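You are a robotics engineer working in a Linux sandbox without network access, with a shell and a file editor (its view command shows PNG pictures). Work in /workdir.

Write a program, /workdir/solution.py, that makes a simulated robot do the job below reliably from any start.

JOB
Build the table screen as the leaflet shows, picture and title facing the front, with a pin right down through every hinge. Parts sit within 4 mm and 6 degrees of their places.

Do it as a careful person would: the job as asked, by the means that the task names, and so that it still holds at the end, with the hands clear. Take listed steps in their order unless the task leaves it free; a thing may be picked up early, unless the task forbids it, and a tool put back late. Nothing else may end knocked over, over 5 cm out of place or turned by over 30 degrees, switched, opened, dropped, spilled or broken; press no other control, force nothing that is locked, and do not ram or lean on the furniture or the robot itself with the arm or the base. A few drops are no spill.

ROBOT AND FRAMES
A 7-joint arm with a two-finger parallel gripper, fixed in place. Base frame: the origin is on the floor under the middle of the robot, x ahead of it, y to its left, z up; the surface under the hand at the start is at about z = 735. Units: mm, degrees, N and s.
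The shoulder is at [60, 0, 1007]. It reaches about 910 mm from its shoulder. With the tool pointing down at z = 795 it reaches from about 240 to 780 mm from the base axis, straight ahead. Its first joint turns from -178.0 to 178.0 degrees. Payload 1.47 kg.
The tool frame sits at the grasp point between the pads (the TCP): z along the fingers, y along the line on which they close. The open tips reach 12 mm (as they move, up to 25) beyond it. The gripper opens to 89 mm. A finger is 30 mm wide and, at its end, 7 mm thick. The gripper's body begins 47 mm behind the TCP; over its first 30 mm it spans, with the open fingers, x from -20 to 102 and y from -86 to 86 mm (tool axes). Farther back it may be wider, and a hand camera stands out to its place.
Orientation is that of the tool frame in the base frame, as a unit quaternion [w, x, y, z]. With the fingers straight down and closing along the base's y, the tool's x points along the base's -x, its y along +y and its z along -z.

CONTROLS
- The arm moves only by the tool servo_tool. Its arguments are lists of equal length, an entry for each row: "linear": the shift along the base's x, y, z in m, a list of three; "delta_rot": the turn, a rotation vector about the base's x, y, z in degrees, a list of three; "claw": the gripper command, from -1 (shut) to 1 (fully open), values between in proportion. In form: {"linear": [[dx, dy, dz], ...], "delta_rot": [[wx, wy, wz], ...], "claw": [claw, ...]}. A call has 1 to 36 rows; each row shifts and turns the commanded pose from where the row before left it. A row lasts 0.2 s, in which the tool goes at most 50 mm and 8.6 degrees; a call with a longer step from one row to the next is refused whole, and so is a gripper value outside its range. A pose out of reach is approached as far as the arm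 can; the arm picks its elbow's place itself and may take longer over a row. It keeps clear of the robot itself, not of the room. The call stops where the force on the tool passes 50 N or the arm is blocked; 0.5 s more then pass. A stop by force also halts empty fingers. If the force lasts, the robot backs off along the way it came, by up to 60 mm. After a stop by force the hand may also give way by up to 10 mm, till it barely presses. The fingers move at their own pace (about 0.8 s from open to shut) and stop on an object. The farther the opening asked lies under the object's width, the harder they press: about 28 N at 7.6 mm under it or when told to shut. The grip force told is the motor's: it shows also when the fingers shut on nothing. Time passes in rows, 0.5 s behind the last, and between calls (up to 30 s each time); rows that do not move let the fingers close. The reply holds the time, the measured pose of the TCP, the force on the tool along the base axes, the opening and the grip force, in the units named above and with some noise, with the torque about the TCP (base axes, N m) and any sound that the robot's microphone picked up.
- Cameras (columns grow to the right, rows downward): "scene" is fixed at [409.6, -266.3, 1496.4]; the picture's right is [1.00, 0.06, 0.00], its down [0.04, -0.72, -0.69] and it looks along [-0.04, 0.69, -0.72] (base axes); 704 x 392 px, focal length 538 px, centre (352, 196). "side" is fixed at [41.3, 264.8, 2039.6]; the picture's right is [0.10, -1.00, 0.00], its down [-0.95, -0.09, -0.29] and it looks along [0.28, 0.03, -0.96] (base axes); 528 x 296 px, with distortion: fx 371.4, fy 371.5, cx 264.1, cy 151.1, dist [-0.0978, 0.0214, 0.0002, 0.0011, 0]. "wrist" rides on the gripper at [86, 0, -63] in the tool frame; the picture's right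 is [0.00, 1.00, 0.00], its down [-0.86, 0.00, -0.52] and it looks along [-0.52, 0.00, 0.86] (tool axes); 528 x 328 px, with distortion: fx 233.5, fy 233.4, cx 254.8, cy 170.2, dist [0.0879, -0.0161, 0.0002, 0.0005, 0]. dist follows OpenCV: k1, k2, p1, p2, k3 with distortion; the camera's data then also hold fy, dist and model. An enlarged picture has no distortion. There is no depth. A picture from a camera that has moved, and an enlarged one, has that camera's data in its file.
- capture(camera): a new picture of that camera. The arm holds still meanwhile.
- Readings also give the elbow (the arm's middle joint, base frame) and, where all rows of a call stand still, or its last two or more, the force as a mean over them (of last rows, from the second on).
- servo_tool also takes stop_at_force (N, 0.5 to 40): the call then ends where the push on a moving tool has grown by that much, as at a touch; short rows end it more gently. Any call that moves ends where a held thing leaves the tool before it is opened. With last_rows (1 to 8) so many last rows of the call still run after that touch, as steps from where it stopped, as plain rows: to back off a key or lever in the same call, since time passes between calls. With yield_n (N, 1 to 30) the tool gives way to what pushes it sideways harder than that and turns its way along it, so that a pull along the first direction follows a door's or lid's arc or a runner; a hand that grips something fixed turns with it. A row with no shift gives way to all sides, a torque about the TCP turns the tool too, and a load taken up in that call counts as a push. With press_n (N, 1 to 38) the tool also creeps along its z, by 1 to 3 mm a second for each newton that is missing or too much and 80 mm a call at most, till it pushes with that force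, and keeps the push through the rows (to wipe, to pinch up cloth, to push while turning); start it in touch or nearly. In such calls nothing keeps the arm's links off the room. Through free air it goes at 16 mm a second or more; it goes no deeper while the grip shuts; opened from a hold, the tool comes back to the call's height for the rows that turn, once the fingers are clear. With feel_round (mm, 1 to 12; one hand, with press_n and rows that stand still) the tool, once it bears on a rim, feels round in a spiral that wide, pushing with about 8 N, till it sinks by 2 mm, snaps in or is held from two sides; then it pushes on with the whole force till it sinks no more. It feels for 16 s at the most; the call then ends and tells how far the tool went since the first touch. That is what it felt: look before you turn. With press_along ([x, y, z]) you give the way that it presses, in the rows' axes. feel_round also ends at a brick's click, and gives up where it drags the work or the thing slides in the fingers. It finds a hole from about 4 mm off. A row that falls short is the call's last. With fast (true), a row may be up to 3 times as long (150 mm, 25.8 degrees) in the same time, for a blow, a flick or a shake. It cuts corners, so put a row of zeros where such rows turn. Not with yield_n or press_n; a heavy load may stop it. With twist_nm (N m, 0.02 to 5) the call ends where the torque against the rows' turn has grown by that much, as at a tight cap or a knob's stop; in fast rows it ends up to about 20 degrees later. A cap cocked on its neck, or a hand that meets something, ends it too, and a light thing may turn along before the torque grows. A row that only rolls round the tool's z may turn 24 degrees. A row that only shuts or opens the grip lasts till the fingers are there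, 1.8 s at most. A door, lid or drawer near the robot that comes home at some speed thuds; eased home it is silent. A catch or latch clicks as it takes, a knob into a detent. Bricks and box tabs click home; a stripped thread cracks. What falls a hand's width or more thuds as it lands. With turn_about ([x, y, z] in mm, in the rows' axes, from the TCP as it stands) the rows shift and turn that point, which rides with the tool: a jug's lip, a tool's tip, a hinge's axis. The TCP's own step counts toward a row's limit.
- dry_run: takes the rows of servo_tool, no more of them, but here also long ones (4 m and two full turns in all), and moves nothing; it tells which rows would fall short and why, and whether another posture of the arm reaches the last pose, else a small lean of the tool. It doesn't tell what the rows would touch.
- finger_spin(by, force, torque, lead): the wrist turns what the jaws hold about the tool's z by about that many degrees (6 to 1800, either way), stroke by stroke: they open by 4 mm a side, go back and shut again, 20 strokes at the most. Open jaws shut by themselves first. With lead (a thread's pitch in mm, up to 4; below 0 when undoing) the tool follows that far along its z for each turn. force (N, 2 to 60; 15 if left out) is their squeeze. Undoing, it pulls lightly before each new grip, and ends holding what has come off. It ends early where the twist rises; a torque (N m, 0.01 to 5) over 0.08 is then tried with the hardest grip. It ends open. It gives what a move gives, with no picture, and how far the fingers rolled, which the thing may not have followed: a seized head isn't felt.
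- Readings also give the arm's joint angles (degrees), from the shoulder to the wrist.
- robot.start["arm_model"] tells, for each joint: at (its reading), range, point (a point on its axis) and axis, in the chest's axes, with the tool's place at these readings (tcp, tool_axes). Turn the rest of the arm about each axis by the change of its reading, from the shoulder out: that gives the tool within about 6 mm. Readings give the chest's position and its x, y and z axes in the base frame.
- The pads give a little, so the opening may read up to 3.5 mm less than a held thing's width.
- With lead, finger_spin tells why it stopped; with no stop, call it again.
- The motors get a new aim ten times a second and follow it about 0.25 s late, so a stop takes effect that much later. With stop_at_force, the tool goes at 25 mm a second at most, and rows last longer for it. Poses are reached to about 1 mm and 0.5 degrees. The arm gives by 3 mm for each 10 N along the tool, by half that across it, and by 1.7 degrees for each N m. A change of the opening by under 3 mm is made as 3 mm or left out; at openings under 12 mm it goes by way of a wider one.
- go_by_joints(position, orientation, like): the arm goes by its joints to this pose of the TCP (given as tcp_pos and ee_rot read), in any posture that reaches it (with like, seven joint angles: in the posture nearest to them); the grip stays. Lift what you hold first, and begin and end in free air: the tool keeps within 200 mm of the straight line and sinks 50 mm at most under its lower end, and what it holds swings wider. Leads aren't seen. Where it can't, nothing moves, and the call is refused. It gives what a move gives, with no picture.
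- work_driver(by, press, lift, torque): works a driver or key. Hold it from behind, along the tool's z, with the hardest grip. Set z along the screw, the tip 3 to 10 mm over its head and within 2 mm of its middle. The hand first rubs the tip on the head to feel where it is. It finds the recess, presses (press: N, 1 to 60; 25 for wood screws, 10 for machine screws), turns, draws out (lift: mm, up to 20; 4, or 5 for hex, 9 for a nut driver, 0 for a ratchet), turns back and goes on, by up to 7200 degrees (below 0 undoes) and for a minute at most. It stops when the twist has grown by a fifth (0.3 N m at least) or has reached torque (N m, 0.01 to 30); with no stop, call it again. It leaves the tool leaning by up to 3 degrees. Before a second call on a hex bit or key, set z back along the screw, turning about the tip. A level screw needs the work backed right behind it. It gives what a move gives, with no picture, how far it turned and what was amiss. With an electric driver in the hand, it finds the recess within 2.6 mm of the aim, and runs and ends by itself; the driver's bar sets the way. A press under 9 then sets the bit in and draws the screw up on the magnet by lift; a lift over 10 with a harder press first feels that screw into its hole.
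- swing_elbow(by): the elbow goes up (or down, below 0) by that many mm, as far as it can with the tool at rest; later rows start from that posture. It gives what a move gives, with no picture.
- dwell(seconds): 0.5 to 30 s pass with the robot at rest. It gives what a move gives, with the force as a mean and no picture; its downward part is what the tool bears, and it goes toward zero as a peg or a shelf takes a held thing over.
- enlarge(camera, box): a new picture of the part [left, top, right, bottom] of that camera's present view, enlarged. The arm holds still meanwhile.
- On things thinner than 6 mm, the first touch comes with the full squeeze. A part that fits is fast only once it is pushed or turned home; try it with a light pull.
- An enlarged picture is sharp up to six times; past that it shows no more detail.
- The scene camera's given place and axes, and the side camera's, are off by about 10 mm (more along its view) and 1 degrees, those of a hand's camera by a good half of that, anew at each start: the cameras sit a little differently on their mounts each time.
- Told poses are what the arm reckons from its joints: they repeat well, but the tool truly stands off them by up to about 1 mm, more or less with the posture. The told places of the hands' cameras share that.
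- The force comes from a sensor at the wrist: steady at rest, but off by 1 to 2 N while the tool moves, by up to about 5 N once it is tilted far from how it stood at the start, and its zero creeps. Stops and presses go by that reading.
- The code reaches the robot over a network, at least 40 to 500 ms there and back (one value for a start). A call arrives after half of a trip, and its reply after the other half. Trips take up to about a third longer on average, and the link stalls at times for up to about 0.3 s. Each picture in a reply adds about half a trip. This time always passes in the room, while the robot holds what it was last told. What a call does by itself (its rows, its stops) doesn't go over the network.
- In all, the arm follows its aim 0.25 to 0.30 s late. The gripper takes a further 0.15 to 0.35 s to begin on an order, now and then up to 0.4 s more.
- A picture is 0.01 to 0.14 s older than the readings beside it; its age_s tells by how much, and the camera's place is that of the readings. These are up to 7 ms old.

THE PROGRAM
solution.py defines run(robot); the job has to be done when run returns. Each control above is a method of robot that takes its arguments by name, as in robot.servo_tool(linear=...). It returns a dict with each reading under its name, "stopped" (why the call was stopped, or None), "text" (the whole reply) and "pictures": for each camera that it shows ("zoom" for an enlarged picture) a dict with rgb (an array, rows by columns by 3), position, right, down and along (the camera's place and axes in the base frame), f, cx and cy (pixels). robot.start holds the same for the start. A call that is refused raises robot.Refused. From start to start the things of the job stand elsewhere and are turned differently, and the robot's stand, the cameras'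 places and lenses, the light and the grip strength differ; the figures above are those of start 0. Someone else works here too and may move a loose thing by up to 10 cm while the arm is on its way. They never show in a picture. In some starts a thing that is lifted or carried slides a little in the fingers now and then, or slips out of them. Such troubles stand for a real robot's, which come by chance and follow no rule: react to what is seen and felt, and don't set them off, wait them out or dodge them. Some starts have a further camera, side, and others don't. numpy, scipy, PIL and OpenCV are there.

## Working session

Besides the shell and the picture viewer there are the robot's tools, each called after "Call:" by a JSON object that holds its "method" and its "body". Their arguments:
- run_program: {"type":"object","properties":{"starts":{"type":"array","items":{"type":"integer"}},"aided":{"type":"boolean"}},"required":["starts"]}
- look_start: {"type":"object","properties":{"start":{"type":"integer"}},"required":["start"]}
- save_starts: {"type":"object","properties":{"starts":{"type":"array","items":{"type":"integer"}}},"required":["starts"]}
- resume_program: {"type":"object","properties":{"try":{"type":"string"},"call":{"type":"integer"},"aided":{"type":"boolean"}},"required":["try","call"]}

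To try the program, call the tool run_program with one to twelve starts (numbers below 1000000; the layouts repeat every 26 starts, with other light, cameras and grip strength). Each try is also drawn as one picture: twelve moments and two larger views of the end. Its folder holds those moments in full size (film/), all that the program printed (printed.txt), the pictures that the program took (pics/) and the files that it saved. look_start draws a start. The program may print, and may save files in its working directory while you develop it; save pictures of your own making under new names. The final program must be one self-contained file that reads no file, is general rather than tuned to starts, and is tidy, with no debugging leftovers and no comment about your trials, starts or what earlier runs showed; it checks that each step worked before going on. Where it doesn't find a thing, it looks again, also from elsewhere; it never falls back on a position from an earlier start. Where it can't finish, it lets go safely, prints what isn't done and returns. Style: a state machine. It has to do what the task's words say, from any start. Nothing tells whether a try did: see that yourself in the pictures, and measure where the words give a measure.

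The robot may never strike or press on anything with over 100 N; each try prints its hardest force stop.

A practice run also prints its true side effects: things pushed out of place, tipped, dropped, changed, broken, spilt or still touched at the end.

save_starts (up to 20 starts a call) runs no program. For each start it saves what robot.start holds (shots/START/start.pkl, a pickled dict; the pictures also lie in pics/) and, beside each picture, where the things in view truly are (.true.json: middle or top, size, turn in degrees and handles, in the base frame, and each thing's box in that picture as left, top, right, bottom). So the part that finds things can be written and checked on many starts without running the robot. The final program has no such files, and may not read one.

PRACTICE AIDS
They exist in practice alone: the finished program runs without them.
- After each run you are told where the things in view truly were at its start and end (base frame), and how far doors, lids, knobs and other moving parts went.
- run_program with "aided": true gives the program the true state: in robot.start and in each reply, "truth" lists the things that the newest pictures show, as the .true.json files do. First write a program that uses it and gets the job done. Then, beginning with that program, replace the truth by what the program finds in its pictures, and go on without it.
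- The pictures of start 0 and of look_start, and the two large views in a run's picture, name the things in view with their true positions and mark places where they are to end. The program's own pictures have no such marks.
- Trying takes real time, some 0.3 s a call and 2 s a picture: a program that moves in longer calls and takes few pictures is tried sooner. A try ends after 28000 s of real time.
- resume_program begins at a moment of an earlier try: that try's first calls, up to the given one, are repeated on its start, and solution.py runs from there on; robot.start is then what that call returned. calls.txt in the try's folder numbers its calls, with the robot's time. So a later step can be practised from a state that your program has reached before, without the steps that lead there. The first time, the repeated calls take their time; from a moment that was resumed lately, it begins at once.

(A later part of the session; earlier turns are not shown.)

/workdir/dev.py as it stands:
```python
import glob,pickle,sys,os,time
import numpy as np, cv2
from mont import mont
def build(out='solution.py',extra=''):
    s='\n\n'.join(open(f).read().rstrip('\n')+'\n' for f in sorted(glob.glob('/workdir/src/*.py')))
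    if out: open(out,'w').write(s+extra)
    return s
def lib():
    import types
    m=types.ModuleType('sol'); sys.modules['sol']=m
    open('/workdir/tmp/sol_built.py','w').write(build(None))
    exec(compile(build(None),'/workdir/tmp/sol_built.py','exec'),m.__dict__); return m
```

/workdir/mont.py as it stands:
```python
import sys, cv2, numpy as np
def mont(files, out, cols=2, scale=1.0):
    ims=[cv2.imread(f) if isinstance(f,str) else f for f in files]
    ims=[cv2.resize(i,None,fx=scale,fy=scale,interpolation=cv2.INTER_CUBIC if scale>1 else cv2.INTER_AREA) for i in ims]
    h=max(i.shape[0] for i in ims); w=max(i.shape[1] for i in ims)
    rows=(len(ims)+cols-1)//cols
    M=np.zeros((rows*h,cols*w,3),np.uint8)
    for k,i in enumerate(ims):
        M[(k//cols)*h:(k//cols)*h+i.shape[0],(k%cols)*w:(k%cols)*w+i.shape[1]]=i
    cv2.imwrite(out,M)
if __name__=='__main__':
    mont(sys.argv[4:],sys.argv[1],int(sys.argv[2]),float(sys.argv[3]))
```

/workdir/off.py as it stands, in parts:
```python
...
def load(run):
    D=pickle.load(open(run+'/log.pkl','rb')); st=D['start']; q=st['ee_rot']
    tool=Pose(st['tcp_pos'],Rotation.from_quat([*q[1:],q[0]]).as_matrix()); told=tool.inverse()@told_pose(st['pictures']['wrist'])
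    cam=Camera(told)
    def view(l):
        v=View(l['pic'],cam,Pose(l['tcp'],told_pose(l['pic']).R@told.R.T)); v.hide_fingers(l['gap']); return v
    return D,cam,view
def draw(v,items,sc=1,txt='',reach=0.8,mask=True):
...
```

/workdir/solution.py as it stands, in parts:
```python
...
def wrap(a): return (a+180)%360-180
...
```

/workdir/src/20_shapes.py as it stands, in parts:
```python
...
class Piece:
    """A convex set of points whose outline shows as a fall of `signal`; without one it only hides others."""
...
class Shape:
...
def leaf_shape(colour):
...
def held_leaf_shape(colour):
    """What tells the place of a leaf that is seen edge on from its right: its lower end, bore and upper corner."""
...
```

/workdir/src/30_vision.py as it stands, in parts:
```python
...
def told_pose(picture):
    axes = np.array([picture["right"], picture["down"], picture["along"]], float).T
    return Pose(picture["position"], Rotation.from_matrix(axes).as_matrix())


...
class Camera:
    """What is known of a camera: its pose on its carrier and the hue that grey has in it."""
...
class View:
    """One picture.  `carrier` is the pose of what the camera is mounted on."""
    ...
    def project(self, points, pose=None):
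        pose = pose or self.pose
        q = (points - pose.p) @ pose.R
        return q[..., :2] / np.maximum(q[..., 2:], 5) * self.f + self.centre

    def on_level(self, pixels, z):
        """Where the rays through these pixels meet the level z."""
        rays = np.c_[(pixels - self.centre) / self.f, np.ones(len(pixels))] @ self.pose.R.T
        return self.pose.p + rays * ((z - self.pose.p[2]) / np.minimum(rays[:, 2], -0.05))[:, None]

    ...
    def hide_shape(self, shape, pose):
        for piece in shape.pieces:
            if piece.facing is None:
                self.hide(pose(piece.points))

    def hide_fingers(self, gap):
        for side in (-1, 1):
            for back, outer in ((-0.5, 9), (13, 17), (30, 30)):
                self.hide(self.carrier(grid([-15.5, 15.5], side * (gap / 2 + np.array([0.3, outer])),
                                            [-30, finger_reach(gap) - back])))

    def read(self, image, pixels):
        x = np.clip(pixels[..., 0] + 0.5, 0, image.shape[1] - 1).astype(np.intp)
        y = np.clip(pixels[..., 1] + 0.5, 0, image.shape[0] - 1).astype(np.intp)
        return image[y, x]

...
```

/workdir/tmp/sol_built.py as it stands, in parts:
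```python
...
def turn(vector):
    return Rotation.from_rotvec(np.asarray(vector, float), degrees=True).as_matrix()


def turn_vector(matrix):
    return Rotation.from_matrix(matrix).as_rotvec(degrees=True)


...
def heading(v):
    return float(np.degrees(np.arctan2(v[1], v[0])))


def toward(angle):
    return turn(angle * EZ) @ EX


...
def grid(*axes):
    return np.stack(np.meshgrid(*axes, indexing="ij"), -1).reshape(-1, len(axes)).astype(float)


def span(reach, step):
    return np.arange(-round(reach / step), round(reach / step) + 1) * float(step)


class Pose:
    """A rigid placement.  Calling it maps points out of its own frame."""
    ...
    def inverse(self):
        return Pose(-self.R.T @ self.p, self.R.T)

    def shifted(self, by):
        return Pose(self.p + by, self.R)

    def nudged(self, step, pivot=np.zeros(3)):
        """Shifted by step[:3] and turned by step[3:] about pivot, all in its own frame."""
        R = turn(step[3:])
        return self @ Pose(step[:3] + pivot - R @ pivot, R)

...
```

View /workdir/tmp/a.png

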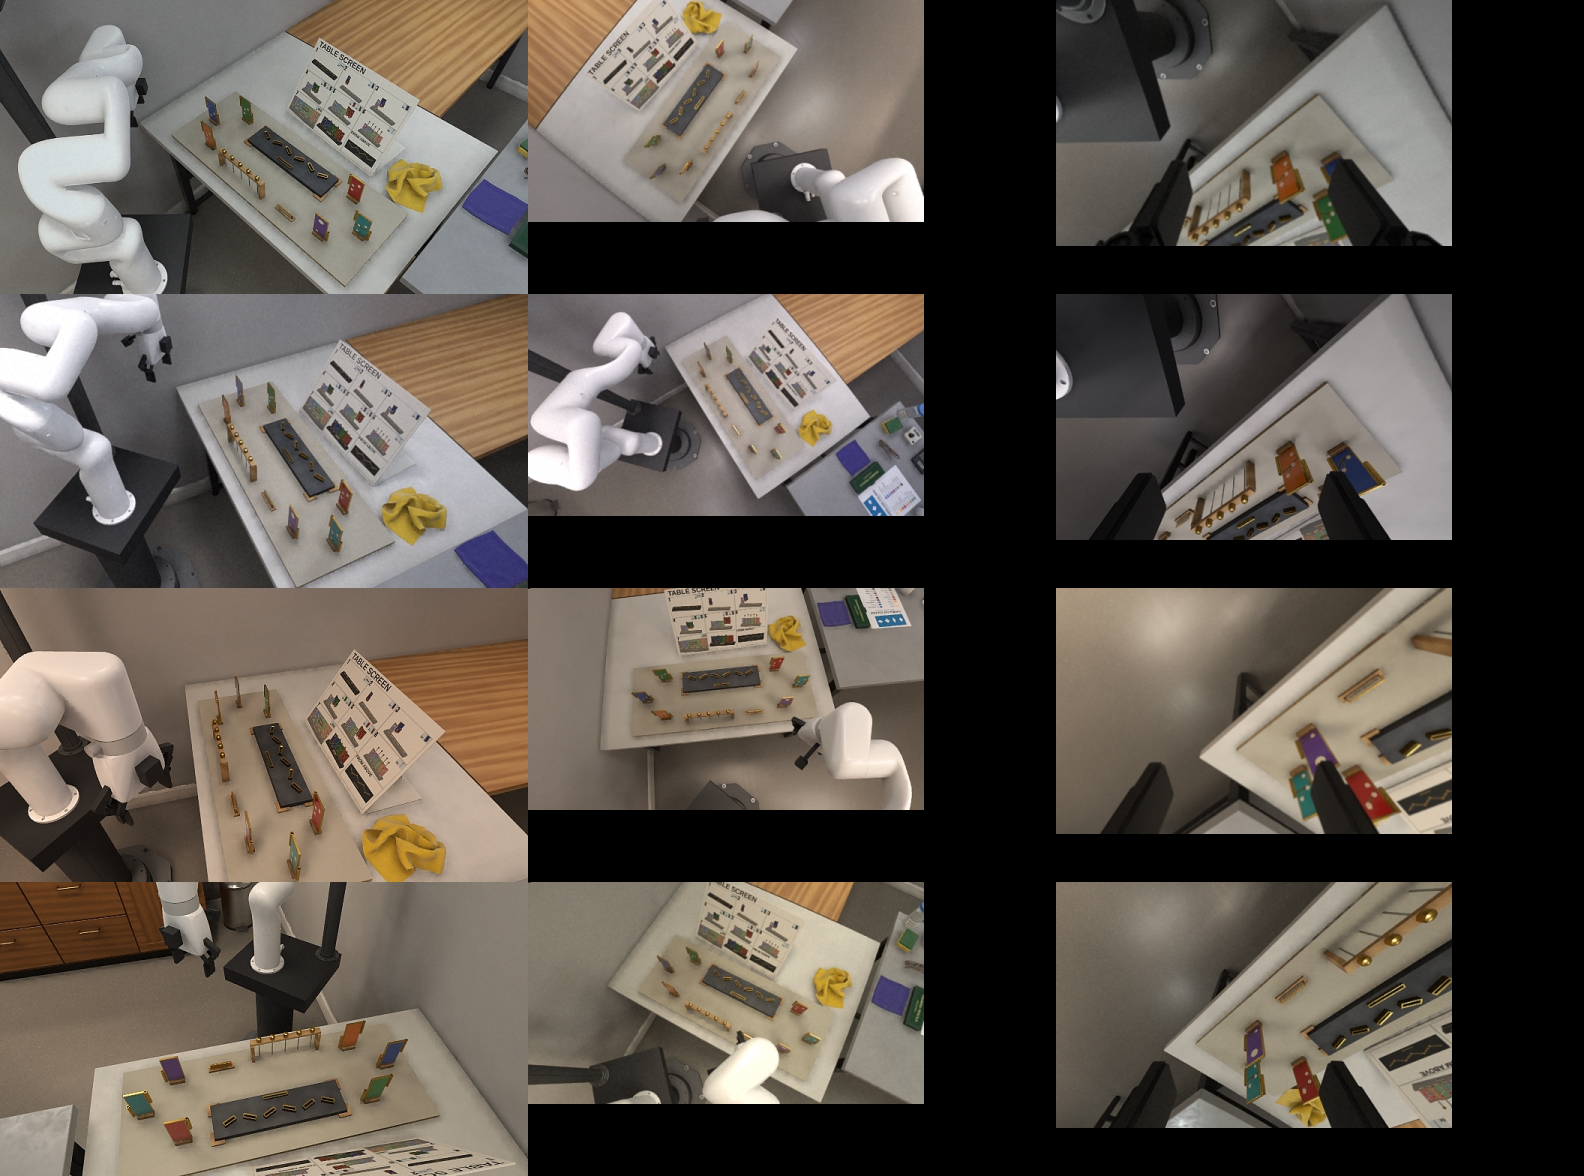

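```bash
cd /workdir; cat > src/40_arm.py <<'EOF'
# ---------------------------------------------------------------- the arm

DOWN = np.diag([1.0, -1.0, -1.0])
SHOULDER = np.array([60.0, 0.0, 1007.0])
FULL_GAP = 88.8


class Trouble(Exception):
    """A step did not go as planned."""


def tool_axes(yaw, lean=0.0):
    """Fingers down with the camera on the side `yaw`; the hand leans toward that side by `lean`."""
    return turn(yaw * EZ) @ DOWN @ turn(-lean * EY)


def tool_yaw(R):
    _, _, z, w = Rotation.from_matrix(R @ DOWN).as_quat()
    return wrap(2 * np.degrees(np.arctan2(z, w)))


def in_reach(pose):
    wrist = pose((0, 0, -246.8)) - SHOULDER
    return np.hypot(np.hypot(*wrist[:2]) - 76, wrist[2]) < 638


def drawn_in(pose):
    """The pose, brought toward the robot as far as it takes to reach it."""
    for _ in range(100):
        if in_reach(pose):
            break
        pose = pose.shifted(-4 * toward(heading(pose.p - SHOULDER)))
    return pose


def at_level(pose, z):
    return pose.shifted(max(0.0, z - pose.p[2]) * EZ)


class Arm:
    def __init__(self, robot):
        self.robot = robot
        self.note(robot.start)
        self.aim, self.opening = self.pose, FULL_GAP
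        self.lens = robot.start["pictures"]["wrist"]
        self.told_mount = self.pose.inverse() @ told_pose(self.lens)
        self.camera = Camera(self.told_mount)

    def note(self, reply):
        w, x, y, z = reply["ee_rot"]
        self.pose = Pose(reply["tcp_pos"], Rotation.from_quat([x, y, z, w]).as_matrix())
        self.gap, self.roll = reply["finger_gap"], reply["joint angles"][6]
        return reply

    def rows(self, shifts, turns, **options):
        claw = [float(np.clip(2 * self.opening / FULL_GAP - 1, -1, 1))] * len(shifts)
        return self.note(self.robot.servo_tool(linear=(np.array(shifts) / 1000).tolist(),
                                               delta_rot=np.array(turns).tolist(), claw=claw, **options))["stopped"]

    def grip(self, opening, rest=2):
        self.opening = opening
        self.rows(np.zeros((rest, 3)), np.zeros((rest, 3)))

    def move(self, target, step=40.0, touch=None, spin=None):
        """Goes straight to the pose.  With `touch` (N) it ends at a contact, and tells whether it met one."""
        start, first, last = self.aim, tool_yaw(self.aim.R), tool_yaw(target.R)
        spin = wrap(last - first) if spin is None else spin
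        leans = [turn_vector(tool_axes(yaw).T @ pose.R) for yaw, pose in ((first, start), (last, target))]
        size = max(np.linalg.norm(target.p - start.p) / step, (abs(spin) + np.linalg.norm(leans[1] - leans[0])) / 8)
        share = np.linspace(0, 1, int(size if touch else 1.5 * size) + 2)
        if not touch:
            share = np.r_[share ** 2 * (3 - 2 * share), 1]
        axes = [tool_axes(first + spin * s) @ turn(leans[0] + s * (leans[1] - leans[0])) for s in share]
        shifts = np.outer(np.diff(share), target.p - start.p)
        turns = [turn_vector(b @ a.T) for a, b in zip(axes, axes[1:])]
        for k in range(0, len(shifts), 36):
            stopped = self.rows(shifts[k:k + 36], turns[k:k + 36], **({"stop_at_force": touch} if touch else {}))
            if stopped:
                self.aim = self.pose
                if touch:
                    return True
                raise Trouble(stopped)
        off, twist = self.pose.p - target.p, turn_vector(self.pose.R @ target.R.T)
        if np.linalg.norm(off) > 5 or np.linalg.norm(twist) > 2.5:
            self.aim = self.pose
            raise Trouble("the arm fell short of its aim")
        self.aim = target if touch else Pose(target.p + off / 2, turn(twist / 2) @ target.R)
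        return False

    def rise(self, level, step=40.0):
        if self.aim.p[2] < level - 2:
            self.move(drawn_in(at_level(self.aim, level)), step)

    def travel(self, target, level, step=40.0, bound_for=None):
        """Goes to above the pose at a safe level, turning the way that keeps the wrist in its range."""
        self.rise(level, step)
        above = drawn_in(at_level(target, level))
        now = heading(self.aim.p - SHOULDER) - self.roll
        now += wrap(tool_yaw(self.aim.R) - now)
        middle = heading((above.p if bound_for is None else (above.p + bound_for) / 2) - SHOULDER)
        self.move(above, step, spin=middle + wrap(tool_yaw(above.R) - middle) - now)

    def stance(self, point, yaw, lean, distance):
        """The tool's pose from which the hand camera looks at the point."""
        R = tool_axes(yaw, lean)
        return Pose(point - R @ self.camera.mount((0, 0, distance)), R)

    def look(self, point, radius, fingers=True):
        """A picture from the hand, enlarged to what lies within `radius` of the point."""
        q = (self.pose @ self.camera.mount).inverse()(point)
        size = np.array(self.lens["rgb"].shape[1::-1]) / 2
        half = size * np.clip(self.lens["f"] * radius / max(q[2], 1) / size[1], 1 / 5, 1)
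        centre = np.clip(q[:2] / max(q[2], 1) * self.lens["f"] + (self.lens["cx"], self.lens["cy"]), half, 2 * size - half)
        box = np.r_[centre - half, centre + half].round().astype(int).tolist()
        picture = self.robot.enlarge(camera="wrist", box=box)["pictures"]["zoom"]
        view = View(picture, self.camera, Pose(self.pose.p, told_pose(picture).R @ self.told_mount.R.T))
        if fingers:
            view.hide_fingers(self.gap)
        return view
EOF
cat > src/50_parts.py <<'EOF'
# ---------------------------------------------------------------- how each kind of part is handled

class Part:
    """One step of the leaflet.  The class values say how that kind of part is found, held and put in."""

    def __init__(self, name, seat):
        self.name, self.seat = name, seat
        self.placed, self.tries = False, 0
        self.pose = self.grip = None    # where it was last seen; its pose in the tool's frame


class Leaf(Part):
    thickness, opening, foot, depth, clearance = 5.0, 30.0, 0.0, SOCKET_DEPTH, 25.0
    stands_at, yaws = 0.0, np.arange(0, 360, 15)
    sight = -35.0
    leans = (0, -5, 5, -10, 10, -15, 15, -20, 20, -25, 25)
    aside = 6 * EX
    free = (3, 3, 0.2, 3, 0.3, 3)
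    loose = (3, 0.7, 4, 0.3, 2, 0.4)
    slides = (0, 3, 6, 9, 12, 15, 18, 21)
    probes = ((0, 0), (0, 0), (2, 0), (-2, 0), (0, 1.8), (0, -1.8), (4, 0))

    def __init__(self, index):
        super().__init__(COLOURS[index] + " leaf", LEAF_SEATS[index])
        self.material = COLOURS[index]
        self.shape, self.held_shape = leaf_shape(self.material), held_leaf_shape(self.material)

    @staticmethod
    def grasp(lean):
        return Pose((0, 0, LEAF_HEIGHT - 8), tool_axes(0, lean))


class Pin(Part):
    thickness, opening, foot, depth, clearance = 15.0, 32.0, PIN_SHAFT, PIN_SHAFT, 20.0
    stands_at, yaws = PIN_RACK_HEIGHT, (0,)
    sight = 0.0
    leans = (0,)
    aside = np.zeros(3)
    free = (3, 3, 1, 0.01, 0.01, 0.01)
    loose = (1.5, 0.7, 4, 0.01, 0.01, 0.01)
    slides = (0, 3, 6, 9)
    probes = ((0, 0), (0, 0), (2.5, 0), (-2.5, 0), (5, 0), (-5, 0))
    material, shape, held_shape = "brass", PIN, PIN

    def __init__(self, index):
        super().__init__(f"pin {index + 1}", PIN_SEATS[index])
        self.index = index

    @staticmethod
    def grasp(lean):
        return Pose((0, 0, 26.5), tool_axes(0, lean))


class Title(Part):
    thickness, opening, foot, depth, clearance = 60.0, 76.0, 0.0, TITLE_SOCKET_DEPTH, 14.0
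    stands_at, yaws = 0.0, np.arange(0, 360, 10)
    sight = -60.0
    leans = (15,)
    aside = -6 * EY
    free = (3, 3, 0.2, 1, 0.2, 3)
    loose = (0.7, 2, 3, 3, 0.4, 0.4)
    slides = (0, 2.5, 5, 7.5, 10)
    probes = ((0, 0), (0, 0), (0, 1.8), (0, -1.8), (2, 0), (-2, 0))
    material, shape, held_shape = "brass", TITLE, TITLE

    def __init__(self):
        super().__init__("title plate", TITLE_SEAT)

    @staticmethod
    def grasp(lean):
        R = tool_axes(-90, lean)
        return Pose(14.5 * EZ - 20 * R[:, 2], R)
EOF
cat > src/60_job.py <<'EOF'
# ---------------------------------------------------------------- the job

SURFACE = 735.0     # about the height of the table
TOUCH = 7.0         # N


class Job:
    """A state machine: each state is a method that returns the next one."""

    def __init__(self, robot):
        self.robot, self.arm = robot, Arm(robot)
        self.leaves = [Leaf(i) for i in range(6)]
        self.parts = self.leaves + [Pin(j) for j in range(5)] + [Title()]
        self.part = self.plinth = None
        self.views, self.surveys, self.troubles, self.inspections = [], 0, 0, 0

    def run(self):
        state = self.find_plinth
        while state:
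            try:
                state = state()
            except (Trouble, self.robot.Refused) as trouble:
                self.troubles += 1
                print(f"{state.__name__}: {trouble}")
                state = self.give_up if self.troubles > 12 and state != self.give_up else self.recover if state != self.give_up else None
        undone = [part.name for part in self.parts if not part.placed]
        print("Not done: " + ", ".join(undone) if undone else "The screen is built.")

    # ---- helpers

    def level(self, above_sockets):
        return self.plinth.p[2] + above_sockets

    @property
    def free_level(self):
        """At this height of the TCP the empty hand clears the parts."""
        return self.level(155)

    def carry_level(self, part):
        return self.level(130) + (self.arm.aim.R @ -part.grip.p)[2] + part.foot

    def view_from(self, point, yaw, lean, distance, radius, level=None):
        level = level or self.free_level
        self.arm.travel(self.arm.stance(point, yaw, lean, distance), level)
        return self.arm.look(point, radius)

    def holding(self):
        return self.part is not None and self.arm.opening == 0 and abs(self.arm.gap - self.part.thickness) < 3

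    # ---- finding the plinth

    def slab_candidates(self, views):
        spots = grid(span(800, 12), span(800, 12), [SURFACE + 30])
        spots = spots[abs(np.hypot(*spots[:, :2].T) - 525) < 275]
        attitudes = [turn(yaw * EZ) for yaw in np.arange(0, 180, 7.5)]
        found = []
        for view in views:
            pixels = view.project(spots)
            dark = view.read(view.map("shade"), pixels) * view.read(view.clear, pixels) > 0.3
            found += candidates(SLAB, [view], spots[dark], attitudes, 2, 100)
        return [pose for score, pose in sorted(found, key=lambda pair: -pair[0]) if score > 0.45][:4]

    def find_plinth(self):
        arm, high = self.arm, SURFACE + 330
        views = [View(picture, Camera(told_pose(picture))) for picture in self.robot.start["pictures"].values()]
        for bearing in (None, 0, 45, 90, -45, -90):
            if bearing is not None:
                spot = 520 * toward(bearing) + SURFACE * EZ
                views = [self.view_from(spot, bearing + 90, -15, 430, 400, high)]
            for guess in self.slab_candidates(views):
                guess = guess.shifted(12 * EZ)
                if wrap(guess.yaw - heading(guess.p)) < 0:
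                    guess = guess.nudged(np.r_[0, 0, 0, 0, 0, 180])
                view = self.view_from(guess.p, guess.yaw + 30, -10, 380, 190, high)
                _, pose = max((settle(PLINTH, [view], guess.nudged(np.r_[0, 0, 0, 0, 0, flip]), (20, 20, 15, 0, 0, 5))
                               for flip in (0, 180)), key=lambda pair: pair[0])
                agreement, pose = fit(PLINTH, [view], pose, (9, 9, 9, 1, 1, 2))
                if agreement > 0.6:
                    self.plinth = pose
                    return self.calibrate
        print("The plinth is nowhere to be seen.")
        return None

    def calibrate(self):
        sightings = []
        for x, yaw, lean, distance in ((0, 180, -25, 300), (0, 180, 10, 260), (-100, 150, 0, 240), (-90, 90, -25, 260),
                                       (90, 90, -25, 260), (100, 30, 0, 240), (0, 0, 10, 260), (0, 0, -25, 300),
                                       (-80, -25, 0, 240), (0, -40, 0, 400)):
            view = self.view_from(self.plinth((x, 0, 0)), self.plinth.yaw + yaw, lean, distance, 0.37 * distance)
            _, pose = settle(PLINTH, [view], self.plinth, (12, 12, 10, 0, 0, 1.5))
            agreement, pose = fit(PLINTH, [view], pose, (9, 9, 9, 1, 1, 2))
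            if agreement > 0.6:
                sightings.append((view, pose))
        if len(sightings) < 7:
            raise Trouble("too few clear views of the plinth")
        agreement, self.plinth = calibrate(self.arm.camera, sightings)
        if agreement < 0.6:
            raise Trouble("the views of the plinth disagree")
        return self.survey

    # ---- finding the parts

    def survey(self):
        """Takes pictures of the whole board, each time from other places."""
        rounds = (((-280, -50, -60, 5), (-60, -80, -70, 5), (90, -80, -60, 5), (280, -50, -80, 5)),
                  ((280, -50, 0, -15), (90, -90, 30, -15), (-90, -90, 150, -15), (-280, -50, 180, -15)))
        self.arm.rise(self.free_level)
        self.arm.grip(FULL_GAP)
        self.views = [self.view_from(self.plinth((x, y, 10)), self.plinth.yaw + yaw, lean, 400, 190)
                      for x, y, yaw, lean in rounds[self.surveys % len(rounds)]]
        self.surveys += 1
        return self.choose

    def spots(self, material, height):
        """Places at that height over the board where the pictures show the material."""
        points = []
        for view in self.views:
            rows, columns = np.nonzero((view.map(material) > 0.5) & (view.clear > 0))
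            points.append(view.on_level(np.c_[columns, rows], self.level(BOARD_LEVEL + height)))
        local = self.plinth.inverse()(np.vstack(points))
        local = local[(abs(local[:, 0]) < 560) & (abs(local[:, 1] + 100) < 240)]
        cells = np.unique((local[:, :2] / 4).round(), axis=0) * 4
        return self.plinth(np.c_[cells, np.full(len(cells), BOARD_LEVEL + height)])

    def whereabouts(self, part):
        """Likely poses of the part in the last survey, the likeliest first."""
        spots = self.spots(part.material, part.stands_at + part.shape.middle[2])
        attitudes = [self.plinth.R @ turn(yaw * EZ) for yaw in part.yaws]
        found = candidates(part.shape, self.views, spots, attitudes, 8, 20)
        return [pose for score, pose in found if score > 0.3]

    def examine(self, part, guess):
        """Looks at a standing part from close by.  Gives its pose, or None where it isn't there."""
        shape, middle = part.shape, guess(part.shape.middle)
        view = self.view_from(middle, guess.yaw + part.sight, 0, 230, shape.radius + 20)
        results = []
        for flip in (0, 180)[:1 + shape.flat]:
            start = guess.nudged(np.r_[0, 0, 0, 0, 0, flip])
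            score, pose = settle(shape, [view], start, (5, 5, 0, 0, 0, 8 * shape.flat))
            agreement, pose = fit(shape, [view], pose, part.free, (5, 2.5, 1.2, 0.8))
            results.append((min(score, agreement) > 0.45, score + agreement, pose))
        good, _, pose = max(results, key=lambda result: result[:2])
        return pose if good else None

    def choose(self):
        self.part = next((part for part in self.parts if not part.placed), None)
        if self.part is None:
            return self.inspect
        self.part.tries += 1
        if self.part.tries > 6:
            return self.give_up
        return self.align_hinge if isinstance(self.part, Pin) else self.locate

    def locate(self):
        part = self.part
        self.arm.rise(self.free_level)
        self.arm.grip(max(part.opening, 60))
        for guess in self.whereabouts(part)[:3]:
            part.pose = self.examine(part, guess)
            if part.pose:
                return self.pick
            self.forget(part, guess)
        return self.survey

    def forget(self, part, pose):
        """Blots a part that is no longer there out of the survey."""
        for view in self.views:
            view.hide_shape(part.shape, pose)

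    # ---- moving a part

    def pick(self):
        arm, part = self.arm, self.part
        upright, seat = Pose(part.pose.p, turn(part.pose.yaw * EZ)), self.plinth @ part.seat
        grasps = [part.grasp(lean) for lean in part.leans]
        grasp = next((g for g in grasps if all(in_reach((at @ g).shifted(45 * EZ)) for at in (upright, seat))), None)
        if grasp is None:
            raise Trouble(f"the {part.name} is out of reach")
        target = upright @ grasp
        arm.opening = part.opening
        arm.travel(target.shifted(45 * EZ), self.free_level, bound_for=seat.p)
        arm.move(target.shifted(45 * EZ))
        if arm.move(target, 3, TOUCH):
            raise Trouble(f"the fingers met something over the {part.name}")
        arm.grip(0)
        self.forget(part, part.pose)
        if not self.holding():
            raise Trouble(f"the fingers missed the {part.name}")
        part.grip = grasp.inverse()
        arm.move(target.shifted((part.foot + 20) * EZ), 10)
        return self.carry

    def hold_at(self, pose, step, touch=None):
        """Moves the held part to the pose.  Tells whether it met something."""
        met = self.arm.move(pose @ self.part.grip.inverse(), step, touch)
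        if not self.holding():
            raise Trouble(f"the {self.part.name} slipped out")
        return met

    def hover(self, seat):
        return seat @ Pose(self.part.aside + (self.part.depth + self.part.clearance) * EZ)

    def carry(self):
        arm, part = self.arm, self.part
        hover = self.hover(self.plinth @ part.seat)
        target = hover @ part.grip.inverse()
        arm.rise(self.carry_level(part), 25)
        if isinstance(part, Title):
            arm.move(drawn_in(at_level(target, self.carry_level(part))), 30)
        else:
            arm.travel(target, self.carry_level(part), 30)
        self.hold_at(hover, 5, TOUCH)
        return self.insert

    def measure(self):
        """Sees how the part sits in the fingers, and gives its seat as seen from here."""
        arm, part = self.arm, self.part
        held = arm.pose @ part.grip
        view = arm.look(arm.pose((10, 0, 35)), 55, fingers=False)
        if not isinstance(part, Leaf):
            view.hide_fingers(arm.gap)
        pivot = part.grip.inverse()((0, 0, 10))
        agreement, pose = max((fit(part.held_shape, [view], held.shifted(-slide * EZ), part.loose, (2.5, 1.2, 0.6), pivot)
                               for slide in part.slides), key=lambda pair: round(pair[0], 1))
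        if agreement > 0.5:
            held, part.grip = pose, view.carrier.inverse() @ pose
        view.hide_fingers(arm.gap)
        view.hide_shape(part.shape, held)
        if isinstance(part, Pin):
            leaf = self.leaves[part.index + 1]
            agreement, pose = fit(leaf.shape, [view], leaf.pose, (1, 1, 0.05, 0.5, 0.05, 0.3), (2, 1, 0.6))
            return Pose((pose if agreement > 0.4 else leaf.pose)((-KNUCKLE_X, 0, LEAF_HEIGHT)), self.plinth.R)
        for leaf in self.leaves:
            if leaf.placed:
                view.hide_shape(leaf.shape, leaf.pose)
        agreement, plinth = fit(PLINTH, [view], self.plinth, (1, 1, 0.05, 0.01, 0.01, 0.03), (2, 1, 0.8))
        return (plinth if agreement > 0.6 else self.plinth) @ part.seat

    def insert(self):
        arm, part = self.arm, self.part
        for x, y in part.probes:
            seat = self.measure()
            self.hold_at(seat @ Pose(part.aside + (x, y, part.depth + 6)), 3, TOUCH)
            self.hold_at(seat @ Pose((x, y, part.depth + 4)), 2, TOUCH)
            self.hold_at(seat @ Pose((x, y, -3)), 1.2 if part.depth < 20 else 2.5, TOUCH)
            if (arm.pose @ part.grip).p[2] - seat.p[2] < 3.5:
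                return self.release
            self.hold_at(seat @ Pose((x, y, part.depth + 8)), 5)
            self.hold_at(self.hover(seat), 5)
        return self.give_up

    def release(self):
        arm, part = self.arm, self.part
        if isinstance(part, Leaf):
            arm.grip(13, 5)
        else:
            arm.grip(part.opening)
        arm.move(arm.aim.shifted(45 * EZ), 12)
        part.grip = None
        return self.check

    # ---- checking

    def seen_in_seat(self, part):
        """Looks at the part's seat.  Gives how far off the part is there, in mm, or None where it isn't there."""
        seat, shape = self.plinth @ part.seat, part.shape
        self.arm.opening = max(part.opening, 60)
        view = self.view_from(seat(shape.middle), seat.yaw + part.sight, 0, 230, shape.radius + 20)
        spread = (1, 1, 1, 3, 0.5, 1) if shape.flat else (2, 2, 1, 0.01, 0.01, 0.01)
        starts = [seat.nudged(np.r_[0, 0, 0, lean, 0, 0]) for lean in ((0, -4.5, 4.5) if shape.flat else (0,))]
        agreement, part.pose = max((fit(shape, [view], start, spread) for start in starts), key=lambda pair: pair[0])
        if agreement < 0.45:
            return None
        return float(np.linalg.norm(part.pose(shape.middle) - seat(shape.middle)))

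    def straighten(self, leaf):
        """A leaf has play in its socket; fingers that close round it without gripping set it upright."""
        arm = self.arm
        target = self.plinth @ leaf.seat @ leaf.grasp(0)
        arm.opening = 34
        arm.travel(target.shifted(45 * EZ), self.free_level)
        if not arm.move(target.shifted(12 * EZ), 3, TOUCH):
            arm.grip(8, 4)
            arm.grip(13, 4)
        arm.move(target.shifted(45 * EZ), 12)

    def stands_right(self, part):
        off = self.seen_in_seat(part)
        for _ in range(3):
            if not isinstance(part, Leaf) or off is None or part.pose.tilt < 1.5:
                break
            self.straighten(part)
            off = self.seen_in_seat(part)
        return off is not None and off < 3

    def check(self):
        self.part.placed = self.stands_right(self.part)
        return self.choose if self.part.placed else self.survey

    def align_hinge(self):
        for leaf in self.leaves[self.part.index + bool(self.part.index):self.part.index + 2]:
            if not self.stands_right(leaf):
                leaf.placed = False
                return self.survey
        return self.locate

    def inspect(self):
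        self.arm.travel(self.arm.stance(self.plinth((0, 0, 50)), self.plinth.yaw - 50, 10, 350), self.free_level)
        self.arm.look(self.plinth((0, 0, 50)), 150)
        return None

    # ---- when things go wrong

    def recover(self):
        if self.plinth is None or not self.views:
            return self.find_plinth
        if self.holding():
            return self.carry
        self.arm.grip(max(self.arm.gap, 30))
        return self.survey

    def give_up(self):
        self.arm.rise(self.free_level + 80)
        return None


def run(robot):
    Job(robot).run()
EOF
cat > devhook.py <<'EOF'


# ======== development hooks ========
import pickle as _pk, sys as _sys, traceback as _tb
np.set_printoptions(precision=1, suppress=True, linewidth=220)
_D = dict(pics=[], fits=[], truth=None, t=0, job=None)
_notes = []
def _n(*a): _notes.append('%6.1f ' % _D['t'] + ' '.join(str(x) for x in a))
class _Proxy:
    def __init__(s, r): s._r = r; s.start = r.start; s.Refused = r.Refused
    def __getattr__(s, name):
        f = getattr(s._r, name)
        def g(**kw):
            r = f(**kw); _D['t'] = r.get('t', _D['t'])
            if r.get('truth') is not None and r.get('pictures'): _D['truth'] = r['truth']
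            if r.get('pictures'): _D['lastpic'] = list(r['pictures'].values())[0]
            std = ('t','tcp_pos','ee_rot','contact_force','moment','finger_gap','gripper_force','joint angles','elbow',"joints allow a turn about the tool's z of",'chest position','chest axes')
            extra = [l[:150] for l in r['text'].split('\n') if l.split(':')[0] not in std and 'mean' not in l and 'changed by as much' not in l and not r.get('pictures')]
            if extra: _n('   TEXT', extra, r.get('joint angles'))
            return r
        return g
def _wrap(cls, name, after):
    f = getattr(cls, name)
    def g(self, *a, **k):
        r = f(self, *a, **k); after(self, r, *a, **k); return r
    g.__name__ = name; setattr(cls, name, g)
def _rel(a, b): d = a.inverse() @ b; return np.r_[d.p, turn_vector(d.R)]
def _ps(p): return (p.p, p.R)
def _look(arm, v, *a, **k):
    j = _D['job']; p = dict(_D['lastpic']); p['rgb'] = cv2.imencode('.png', p['rgb'])[1]
    v.id = len(_D['pics'])
    _D['pics'].append(dict(pic=p, carrier=_ps(v.carrier), gap=arm.gap, t=_D['t'], truth=_D['truth'], tag=_sys._getframe(2).f_code.co_name.replace('view_from', _sys._getframe(3).f_code.co_name) + ' ' + (j.part.name if j.part else ''), fits=[]))
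_wrap(Arm, 'look', _look)
_fit0, _settle0 = fit, settle
def fit(shape, views, pose, *a, **k):
    q, p = _fit0(shape, views, pose, *a, **k)
    for v in views:
        if hasattr(v, 'id'): _D['pics'][v.id]['fits'].append((q, _ps(p), [(c.points, c.signal, c.facing) for c in shape.pieces]))
    _D['fits'].append('%.2f' % q); return q, p
def settle(*a, **k):
    q, p = _settle0(*a, **k); _D['fits'].append('s%.2f' % q); return q, p
def _q(): s = ' '.join(_D['fits'][-24:]); _D['fits'] = []; return '#%d [%s]' % (len(_D['pics']) - 1, s)
def _tr(j, part, pose):
    T = [t for t in _D['truth'] or [] if t['name'].split()[0] in (part.name.split()[0], 'hinge' if part.name[:3] == 'pin' else '')]
    if not T or pose is None: return ''
    c = {'purple': (4.5, 0, 56), 'red': (-4.5, 0, 56), 'pin': (0, 0, -33), 'title': (0, 0, 12.4)}.get(part.name.split()[0], (0, 0, 56))
    t = min(T, key=lambda t: np.linalg.norm(pose(c) - t['centre'])); return 'TRUE %s tilt %s' % (pose.inverse()(t['centre']) - c, t.get('tilt'))
_wrap(Job, 'find_plinth', lambda j, r: _n('plinth', _q(), j.plinth and j.plinth.p))
_wrap(Job, 'calibrate', lambda j, r: _n('cal', _q(), j.plinth.p, round(j.plinth.yaw, 2), 'he', _rel(j.arm.told_mount, j.arm.camera.mount)))
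_wrap(Job, 'survey', lambda j, r: _n('survey', _q()))
_wrap(Job, 'examine', lambda j, r, part, guess, *a, **k: _n('examine', part.name, _q(), j.plinth.inverse()(guess.p), r and _rel(j.plinth, r), _tr(j, part, r)))
_wrap(Job, 'pick', lambda j, r: _D.update(grip0=j.part.grip))
_wrap(Job, 'measure', lambda j, r, *a, **k: _n('   measure', _q(), 'slid', _rel(_D['grip0'], j.part.grip), 'seat', _rel(j.plinth @ j.part.seat, r)[:3], _tr(j, j.part, j.arm.pose @ j.part.grip)))
_wrap(Job, 'hold_at', lambda j, r, pose, *a, **k: r and _n('   touch at', _rel(j.plinth @ j.part.seat, j.arm.pose @ j.part.grip)[:3]))
_wrap(Job, 'seen_in_seat', lambda j, r, part, *a, **k: _n('   seen', part.name, _q(), r and round(r, 1), _rel(j.plinth @ part.seat, part.pose), _tr(j, part, part.pose)))
_wrap(Job, 'straighten', lambda j, r, leaf: _n('   STRAIGHTENED', leaf.name))
_cand0 = candidates
def candidates(shape, *a):
    r = _cand0(shape, *a); _D['fits'].append('c' + ','.join('%.2f' % s for s, p in r)); return r
_print = print
def print(*a): _n('PRINT', *a); _print(*a)
def run(robot):
    j = _D['job'] = Job(_Proxy(robot))
    try: j.run()
    except Exception: _n(_tb.format_exc()); raise
    finally:
        open('notes.txt', 'w').write('\n'.join(_notes) + '\n'); c = j.arm.camera
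        _pk.dump(dict(pics=_D['pics'], mount=_ps(c.mount), grey=c.grey, plinth=j.plinth and _ps(j.plinth)), open('log.pkl', 'wb'))
EOF
cat > mk.py <<'EOF'
import sys,dev
dev.build('solution.py',open('devhook.py').read()+''.join(open(f).read() for f in sys.argv[2:]) if sys.argv[1]=='dev' else '')
compile(open('solution.py').read(),'s','exec')
EOF
cat > see.py <<'EOF'
from off import *
def load2(run):
    D=pickle.load(open(glob.glob('runs/'+run+'*')[0]+'/log.pkl' if not run.startswith('runs') else run+'/log.pkl','rb')); cam=Camera(Pose(*D['mount'])); cam.grey=D['grey']
    def view(i,fingers=True):
        l=D['pics'][i]; p=dict(l['pic']); p['rgb']=cv2.imdecode(p['rgb'],1); v=View(p,cam,Pose(*l['carrier']))
        if fingers: v.hide_fingers(l['gap'])
        return v
    return D,view,D['plinth'] and Pose(*D['plinth'])
if __name__=='__main__':
    D,view,pl=load2(sys.argv[1]); ims=[]; sc=float(sys.argv[4]) if len(sys.argv)>4 else 1
    for i in eval(sys.argv[2]):
        l=D['pics'][i]; best={}
        for q,p,pcs in l['fits']:
            k=len(pcs),pcs[0][0].sum()
            if q>best.get(k,(-1,))[0]: best[k]=(q,Shape([Piece(*c) for c in pcs],[],EZ,1),Pose(*p))
        ims.append(draw(view(i,False),[b[1:] for b in best.values()] if len(sys.argv)<6 else [],sc,f"{i} {l['tag']}",mask=False))
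    mont(ims,'tmp/a.png',int(sys.argv[3]))
EOF
python3 mk.py dev
```

```text
(no output)
```

Call:
{"method": "run_program", "body": {"starts": [0], "aided": true}}

```text
start 0: the program ran to its end; ended at 595 s after 301 calls; force stops 0; side effects: none; picture: runs/011_start0/film.png
truly, at the start (base frame, mm): purple screen leaf middle [563.0, 130.0, 803.0], turned -45.0 degrees; blue screen leaf middle [210.0, 603.0, 803.0], turned -45.0 degrees; teal screen leaf middle [680.0, 133.0, 803.0], turned -45.0 degrees; green screen leaf middle [334.0, 607.0, 803.0], turned -45.0 degrees; orange screen leaf middle [206.0, 486.0, 803.0], turned -45.0 degrees; red screen leaf middle [677.0, 263.0, 803.0], turned -45.0 degrees; hinge pin middle [268.0, 392.0, 797.0], turned -45.0 degrees; hinge pin middle [295.0, 366.0, 797.0], turned -45.0 degrees; hinge pin middle [322.0, 339.0, 797.0], turned -45.0 degrees; hinge pin middle [349.0, 312.0, 797.0], turned -45.0 degrees; hinge pin middle [375.0, 285.0, 797.0], turned -45.0 degrees; title plate middle [461.0, 211.0, 759.0], turned -45.0 degrees; screen board middle [450.0, 377.0, 782.0], turned -45.0 degrees; slate plinth middle [489.0, 416.0, 762.0], turned -45.0 degrees; screen leaflet middle [665.0, 590.0, 868.0], turned -50.0 degrees
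truly, at the end (base frame, mm): purple screen leaf middle [410.0, 510.0, 821.0], turned -70.0 degrees; blue screen leaf middle [444.0, 478.0, 821.0], turned -20.0 degrees; teal screen leaf middle [480.0, 442.0, 821.0], turned -71.0 degrees; green screen leaf middle [516.0, 406.0, 821.0], turned -19.0 degrees; orange screen leaf middle [552.0, 370.0, 821.0], turned -69.0 degrees; red screen leaf middle [583.0, 336.0, 821.0], turned -20.0 degrees; hinge pin middle [489.0, 415.0, 845.0], turned -46.0 degrees; hinge pin middle [561.0, 344.0, 845.0], turned -54.0 degrees; hinge pin middle [470.0, 469.0, 845.0], turned -41.0 degrees; hinge pin middle [542.0, 396.0, 845.0], turned -46.0 degrees; hinge pin middle [418.0, 488.0, 845.0], turned -47.0 degrees; title plate middle [466.0, 393.0, 777.0], turned -45.0 degrees; screen board middle [450.0, 377.0, 782.0], turned -45.0 degrees; slate plinth middle [489.0, 416.0, 762.0], turned -45.0 degrees; screen leaflet middle [665.0, 590.0, 868.0], turned -50.0 degrees
pick: the fingers met something over the title plate
The screen is built.
```

```bash
cd /workdir; cut -c1-250 runs/011_start0/notes.txt
```

```text
   3.5 plinth #0 [c0.85,0.36 c0.91,0.41 c0.40,0.37 s0.64 s1.21 0.97] [488.4 415.1 780.6]
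  33.7 cal #10 [s0.87 1.00 s1.34 1.00 s1.07 1.00 s1.28 1.00 s1.23 1.00 s1.01 1.00 s1.13 1.00 s0.88 1.00 s1.09 1.00 s1.13 0.92] [489.3 415.3 776.9] -45.02 he [ 5.6 -3.6  2.9 -0.5 -0.8  0.3]
  45.6 survey #14 []
  50.3 examine purple leaf #15 [c0.82,0.50,0.37,0.36,0.29,0.26,0.24,0.22 s0.92 0.82 s0.71 0.64] [ 248. -152.  -30.] [ 250.2 -150.5  -29.9   -0.1    0.1    0.5] TRUE [-0.9  0.9  0.1] tilt 0
  73.6    measure #16 [0.80 0.80 0.80 0.39 0.41 0.39 0.36 0.30 1.00] slid [ 0.   0.1  0.8 -0.1  0.6  0.1] seat [-0.1 -0.1  0. ] TRUE [-1.6  0.1 -0.6] tilt 0
  81.4    touch at [0.5 0.7 0.9]
  89.2    seen purple leaf #17 [0.81 0.81 0.28] 0.7 [ 0.7 -0.6 -0.3 -0.2 -0.1  0.3] TRUE [-1.1  0.9  0.4] tilt 0
  93.0 examine blue leaf #18 [c0.84,0.51,0.44,0.40,0.39,0.31,0.31,0.28 s1.12 0.92 s0.76 0.51] [-332.  -64.  -30.] [-329.7  -65.5  -30.    -0.1    0.2    0.1] TRUE [-0.7  0.5  0.1] tilt 0
 115.0    measure #19 [0.73 0.73 0.75 0.32 0.29 0.33 0.23 0.30 1.00] slid [ 0.2  0.3 -0.3  0.2 -0.1  0.1] seat [ 0.2  0.1 -0. ] TRUE [-0.3  0.1  0.8] tilt 0
 131.3    seen blue leaf #20 [0.87 0.41 0.24] 0.9 [-0.  -0.7  0.5 -0.1  0.4  0.2] TRUE [-0.4  1.  -0.3] tilt 0
 136.7 examine teal leaf #21 [c1.15,0.62,0.56,0.50,0.36,0.36,0.33,0.33 s1.12 0.92 s0.81 0.54] [336. -64. -30.] [335.  -65.3 -30.    0.    0.2  -0. ] TRUE [-0.7  0.7  0.1] tilt 0
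 159.8    measure #22 [0.80 0.80 0.80 0.53 0.39 0.34 0.28 0.19 0.99] slid [ 0.4  0.2  0.8  0.   0.6 -0. ] seat [-0.   0.1 -0. ] TRUE [-1.4 -0.6 -0.8] tilt 0
 175.3    seen teal leaf #23 [0.81 0.80 0.35] 0.3 [ 0.2 -0.6  0.  -0.2 -0.1  0.2] TRUE [-0.3  0.5  0.1] tilt 0
 179.1 examine green leaf #24 [c1.25,0.66,0.65,0.52,0.48,0.46,0.43,0.34 s1.23 0.98 s0.86 0.58] [-244.   24.  -30.] [-245.    24.9  -29.9    0.1    0.1   -0.1] TRUE [-0.5  0.8 -0. ] tilt 0
 200.9    measure #25 [0.77 0.75 0.78 0.67 0.34 0.34 0.23 0.17 0.95] slid [ 0.5  0.5 -1.   0.3 -0.3 -0. ] seat [ 0.5  0.1 -0. ] TRUE [-0.6  0.2  1.1] tilt 0
 216.2    seen green leaf #26 [0.89 0.40 0.32] 1.2 [-0.2 -0.7  0.8  0.1  0.4  0.1] TRUE [-1.   0.7 -0.7] tilt 0
 221.2 examine orange leaf #27 [c0.80,0.41,0.39,0.38,0.36,0.34,0.31,0.30 s1.04 0.95 s0.60 0.45] [-248. -152.  -30.] [-249.7 -150.3  -29.9    0.     0.    -0.1] TRUE [-0.6 -0.1  0. ] tilt 0
 244.1    measure #28 [0.81 0.81 0.80 0.48 0.23 0.30 0.15 0.12 0.98] slid [-0.1  0.2  0.9  0.   0.7  0. ] seat [ 0.4  0.  -0. ] TRUE [-2.1  0.5 -0.6] tilt 0
 260.1    seen orange leaf #29 [0.83 0.29 0.42] 0.6 [ 0.2 -0.5 -0.4 -0.1 -0.1 -0.4] TRUE [-0.4 -0.2  0.5] tilt 0
 263.8 examine red leaf #30 [c1.02,0.64,0.52,0.51,0.45,0.37,0.36,0.35 s0.99 0.91 s0.72 0.64] [244.  24. -30.] [244.9  24.4 -30.    0.1   0.2  -0.1] TRUE [-0.2  0.8  0.1] tilt 0
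 284.0    measure #31 [0.64 0.64 0.43 0.43 0.43 0.40 0.38 0.36 0.75] slid [ 1.1  0.2  0.   0.1  0.1 -0. ] seat [-0. -0. -0.] TRUE [-1.  -0.2 -0.4] tilt 0
 300.1    seen red leaf #32 [0.92 0.49 0.32] 0.5 [-0.1 -0.2  0.4  0.   0.3  0.1] TRUE [-0.5  0.5 -0.3] tilt 0
 303.3    seen purple leaf #33 [0.63 0.31 0.30] 1.2 [ 0.9 -0.8  0.4 -0.  -0.   0.2] TRUE [-1.4  1.3 -0.3] tilt 0
 306.2    seen blue leaf #34 [0.71 0.28 0.31] 0.5 [-0.6 -0.6 -0.  -0.2  0.2  0.2] TRUE [0.2 0.7 0.1] tilt 0
 309.9 examine pin 1 #35 [c0.68,0.66,0.62,0.61,0.58,0.53,0.51,0.44 s0.88 0.82] [  12. -172.   52.] [  11.1 -173.2   50.6   -0.     0.    -0. ] TRUE [0.2 0.3 2.6] tilt 0
 327.4    measure #36 [1.00 1.00 0.27 0.31 0.91] slid [-0.6  0.4 -0.4  0.2  0.  -0. ] seat [0.2 0.  0.1] TRUE [ 1.  -0.1  2.5] tilt 0
 343.6    seen pin 1 #37 [0.79] 0.8 [ 0.2 -0.6 -0.5 -0.   0.  -0. ] TRUE [0.2 0.7 1.6] tilt 0
 346.9    seen teal leaf #38 [0.65 0.28 0.34] 0.3 [-0.1 -0.5 -0.2 -0.3 -0.   0. ] TRUE [-0.1  0.4  0.4] tilt 0
 351.4 examine pin 2 #39 [c0.66,0.62,0.61,0.58,0.53,0.51,0.44,0.35 s0.87 0.77] [ -64. -172.   52.] [ -64.9 -172.7   50.8    0.     0.    -0. ] TRUE [0.6 0.4 2.3] tilt 0
 368.2    measure #40 [1.00 1.00 0.41 0.28 0.89] slid [-0.3  0.3 -0.   0.1 -0.1  0. ] seat [ 0.5  0.1 -0.3] TRUE [0.6 0.  2.7] tilt 0
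 383.7    seen pin 2 #41 [0.81] 0.9 [ 0.5 -0.1  0.7  0.  -0.  -0. ] TRUE [-1.4  0.6  0.4] tilt 0
 385.4    seen green leaf #42 [0.75 0.31 0.34] 0.9 [-1.3 -0.2 -0.4 -0.   0.5  0.8] TRUE [-0.3  1.   0.5] tilt 0
 389.5 examine pin 3 #43 [c0.62,0.61,0.58,0.53,0.51,0.44,0.35,0.35 s0.86 0.73] [-140. -172.   52.] [-140.9 -173.    50.4   -0.     0.    -0. ] TRUE [ 0.9 -0.1  2.8] tilt 0
 407.0    measure #44 [0.96 0.96 0.38 0.35 0.98] slid [-0.1  0.3  0.4  0.2 -0.1 -0.1] seat [ 0.1 -0.5 -0.2] TRUE [ 0.4 -0.5  1.9] tilt 0
 423.1    seen pin 3 #45 [0.76] 0.5 [ 0.1 -0.4 -0.2  0.   0.  -0. ] TRUE [-0.2 -0.2  1.3] tilt 0
 426.4    seen orange leaf #46 [0.68 0.39 0.44] 0.5 [ 0.  -0.6  0.2 -0.1 -0.  -1. ] TRUE [-1.2  0.2 -0.1] tilt 0
 430.8 examine pin 4 #47 [c0.61,0.58,0.53,0.51,0.44,0.35,0.35,0.33 s0.86 0.79] [ -24. -176.   52.] [ -26.8 -172.9   50.9   -0.     0.    -0. ] TRUE [0.7 0.6 2.3] tilt 0
 448.3    measure #48 [1.00 1.00 0.32 0.33 0.89] slid [-0.2  0.3 -0.1  0.1 -0.1  0. ] seat [0.5 0.5 0.2] TRUE [ 0.9 -0.3  2.9] tilt 0
 464.2    seen pin 4 #49 [0.85] 0.8 [ 0.8  0.1  0.1 -0.  -0.   0. ] TRUE [-1.4  0.4  1.1] tilt 0
 465.9    seen red leaf #50 [0.92 0.53 0.30] 0.8 [-0.1 -0.   0.8  0.   0.2  0.1] TRUE [-0.5  0.4 -0.7] tilt 0
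 470.2 examine pin 5 #51 [c0.58,0.53,0.51,0.44,0.35,0.35,0.33,0.31 s0.85 0.79] [-100. -176.   52.] [-102.9 -172.7   50.6   -0.     0.    -0. ] TRUE [0.4 0.4 2.6] tilt 0
 488.5    measure #52 [0.88 0.88 0.55 0.39 0.92] slid [-0.7  0.2 -0.4  0.2 -0.  -0. ] seat [0.6 0.2 0.9] TRUE [ 1.2 -0.2  3.3] tilt 0
 503.9    seen pin 5 #53 [0.73] 1.0 [-0.2 -0.9 -0.4  0.   0.  -0. ] TRUE [-0.2  1.1  1.5] tilt 0
 509.2 examine title plate #54 [c0.48,0.40,0.38,0.38,0.37,0.36,0.35,0.35 s0.65 0.58 s0.43 0.84] [  0. -32. -30.] [  0.4 -28.5 -30.    1.5   0.    0. ] TRUE [ 124.  -135.7    3.3] tilt 0
 516.9 PRINT pick: the fingers met something over the title plate
 537.3 survey #58 []
 545.2 examine title plate #59 [c0.42,0.42,0.39,0.38,0.36,0.35,0.35,0.33 s0.37 0.06 s0.41 0.08] [396. 140. -30.] None 
 548.8 examine title plate #60 [s0.60 0.51 s0.48 0.97] [ 124. -164.  -30.] [ 125.1 -164.6  -30.    -0.     0.    -0.1] TRUE [-0.6  0.2 -0.2] tilt 0
 579.0    measure #61 [0.76 0.76 0.77 0.17 0.19 0.85] slid [ 0.2 -0.4 -1.  -1.6 -0.3 -0.1] seat [-0.1 -1.9 -0. ] TRUE [-0.6  0.6  1.4] tilt 0
 592.9    seen title plate #62 [0.96 0.96 0.96] 0.9 [-0.6 -0.7 -0.4 -1.1 -0.1  0.3] TRUE [-0.1  1.3  0.2] tilt 0
 595.1 PRINT The screen is built.
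```

```bash
cd /workdir; python3 see.py 011 "[11,12,13,14,16,31,36,54,61,55,56,63]" 3
```

```text
(no output)
```

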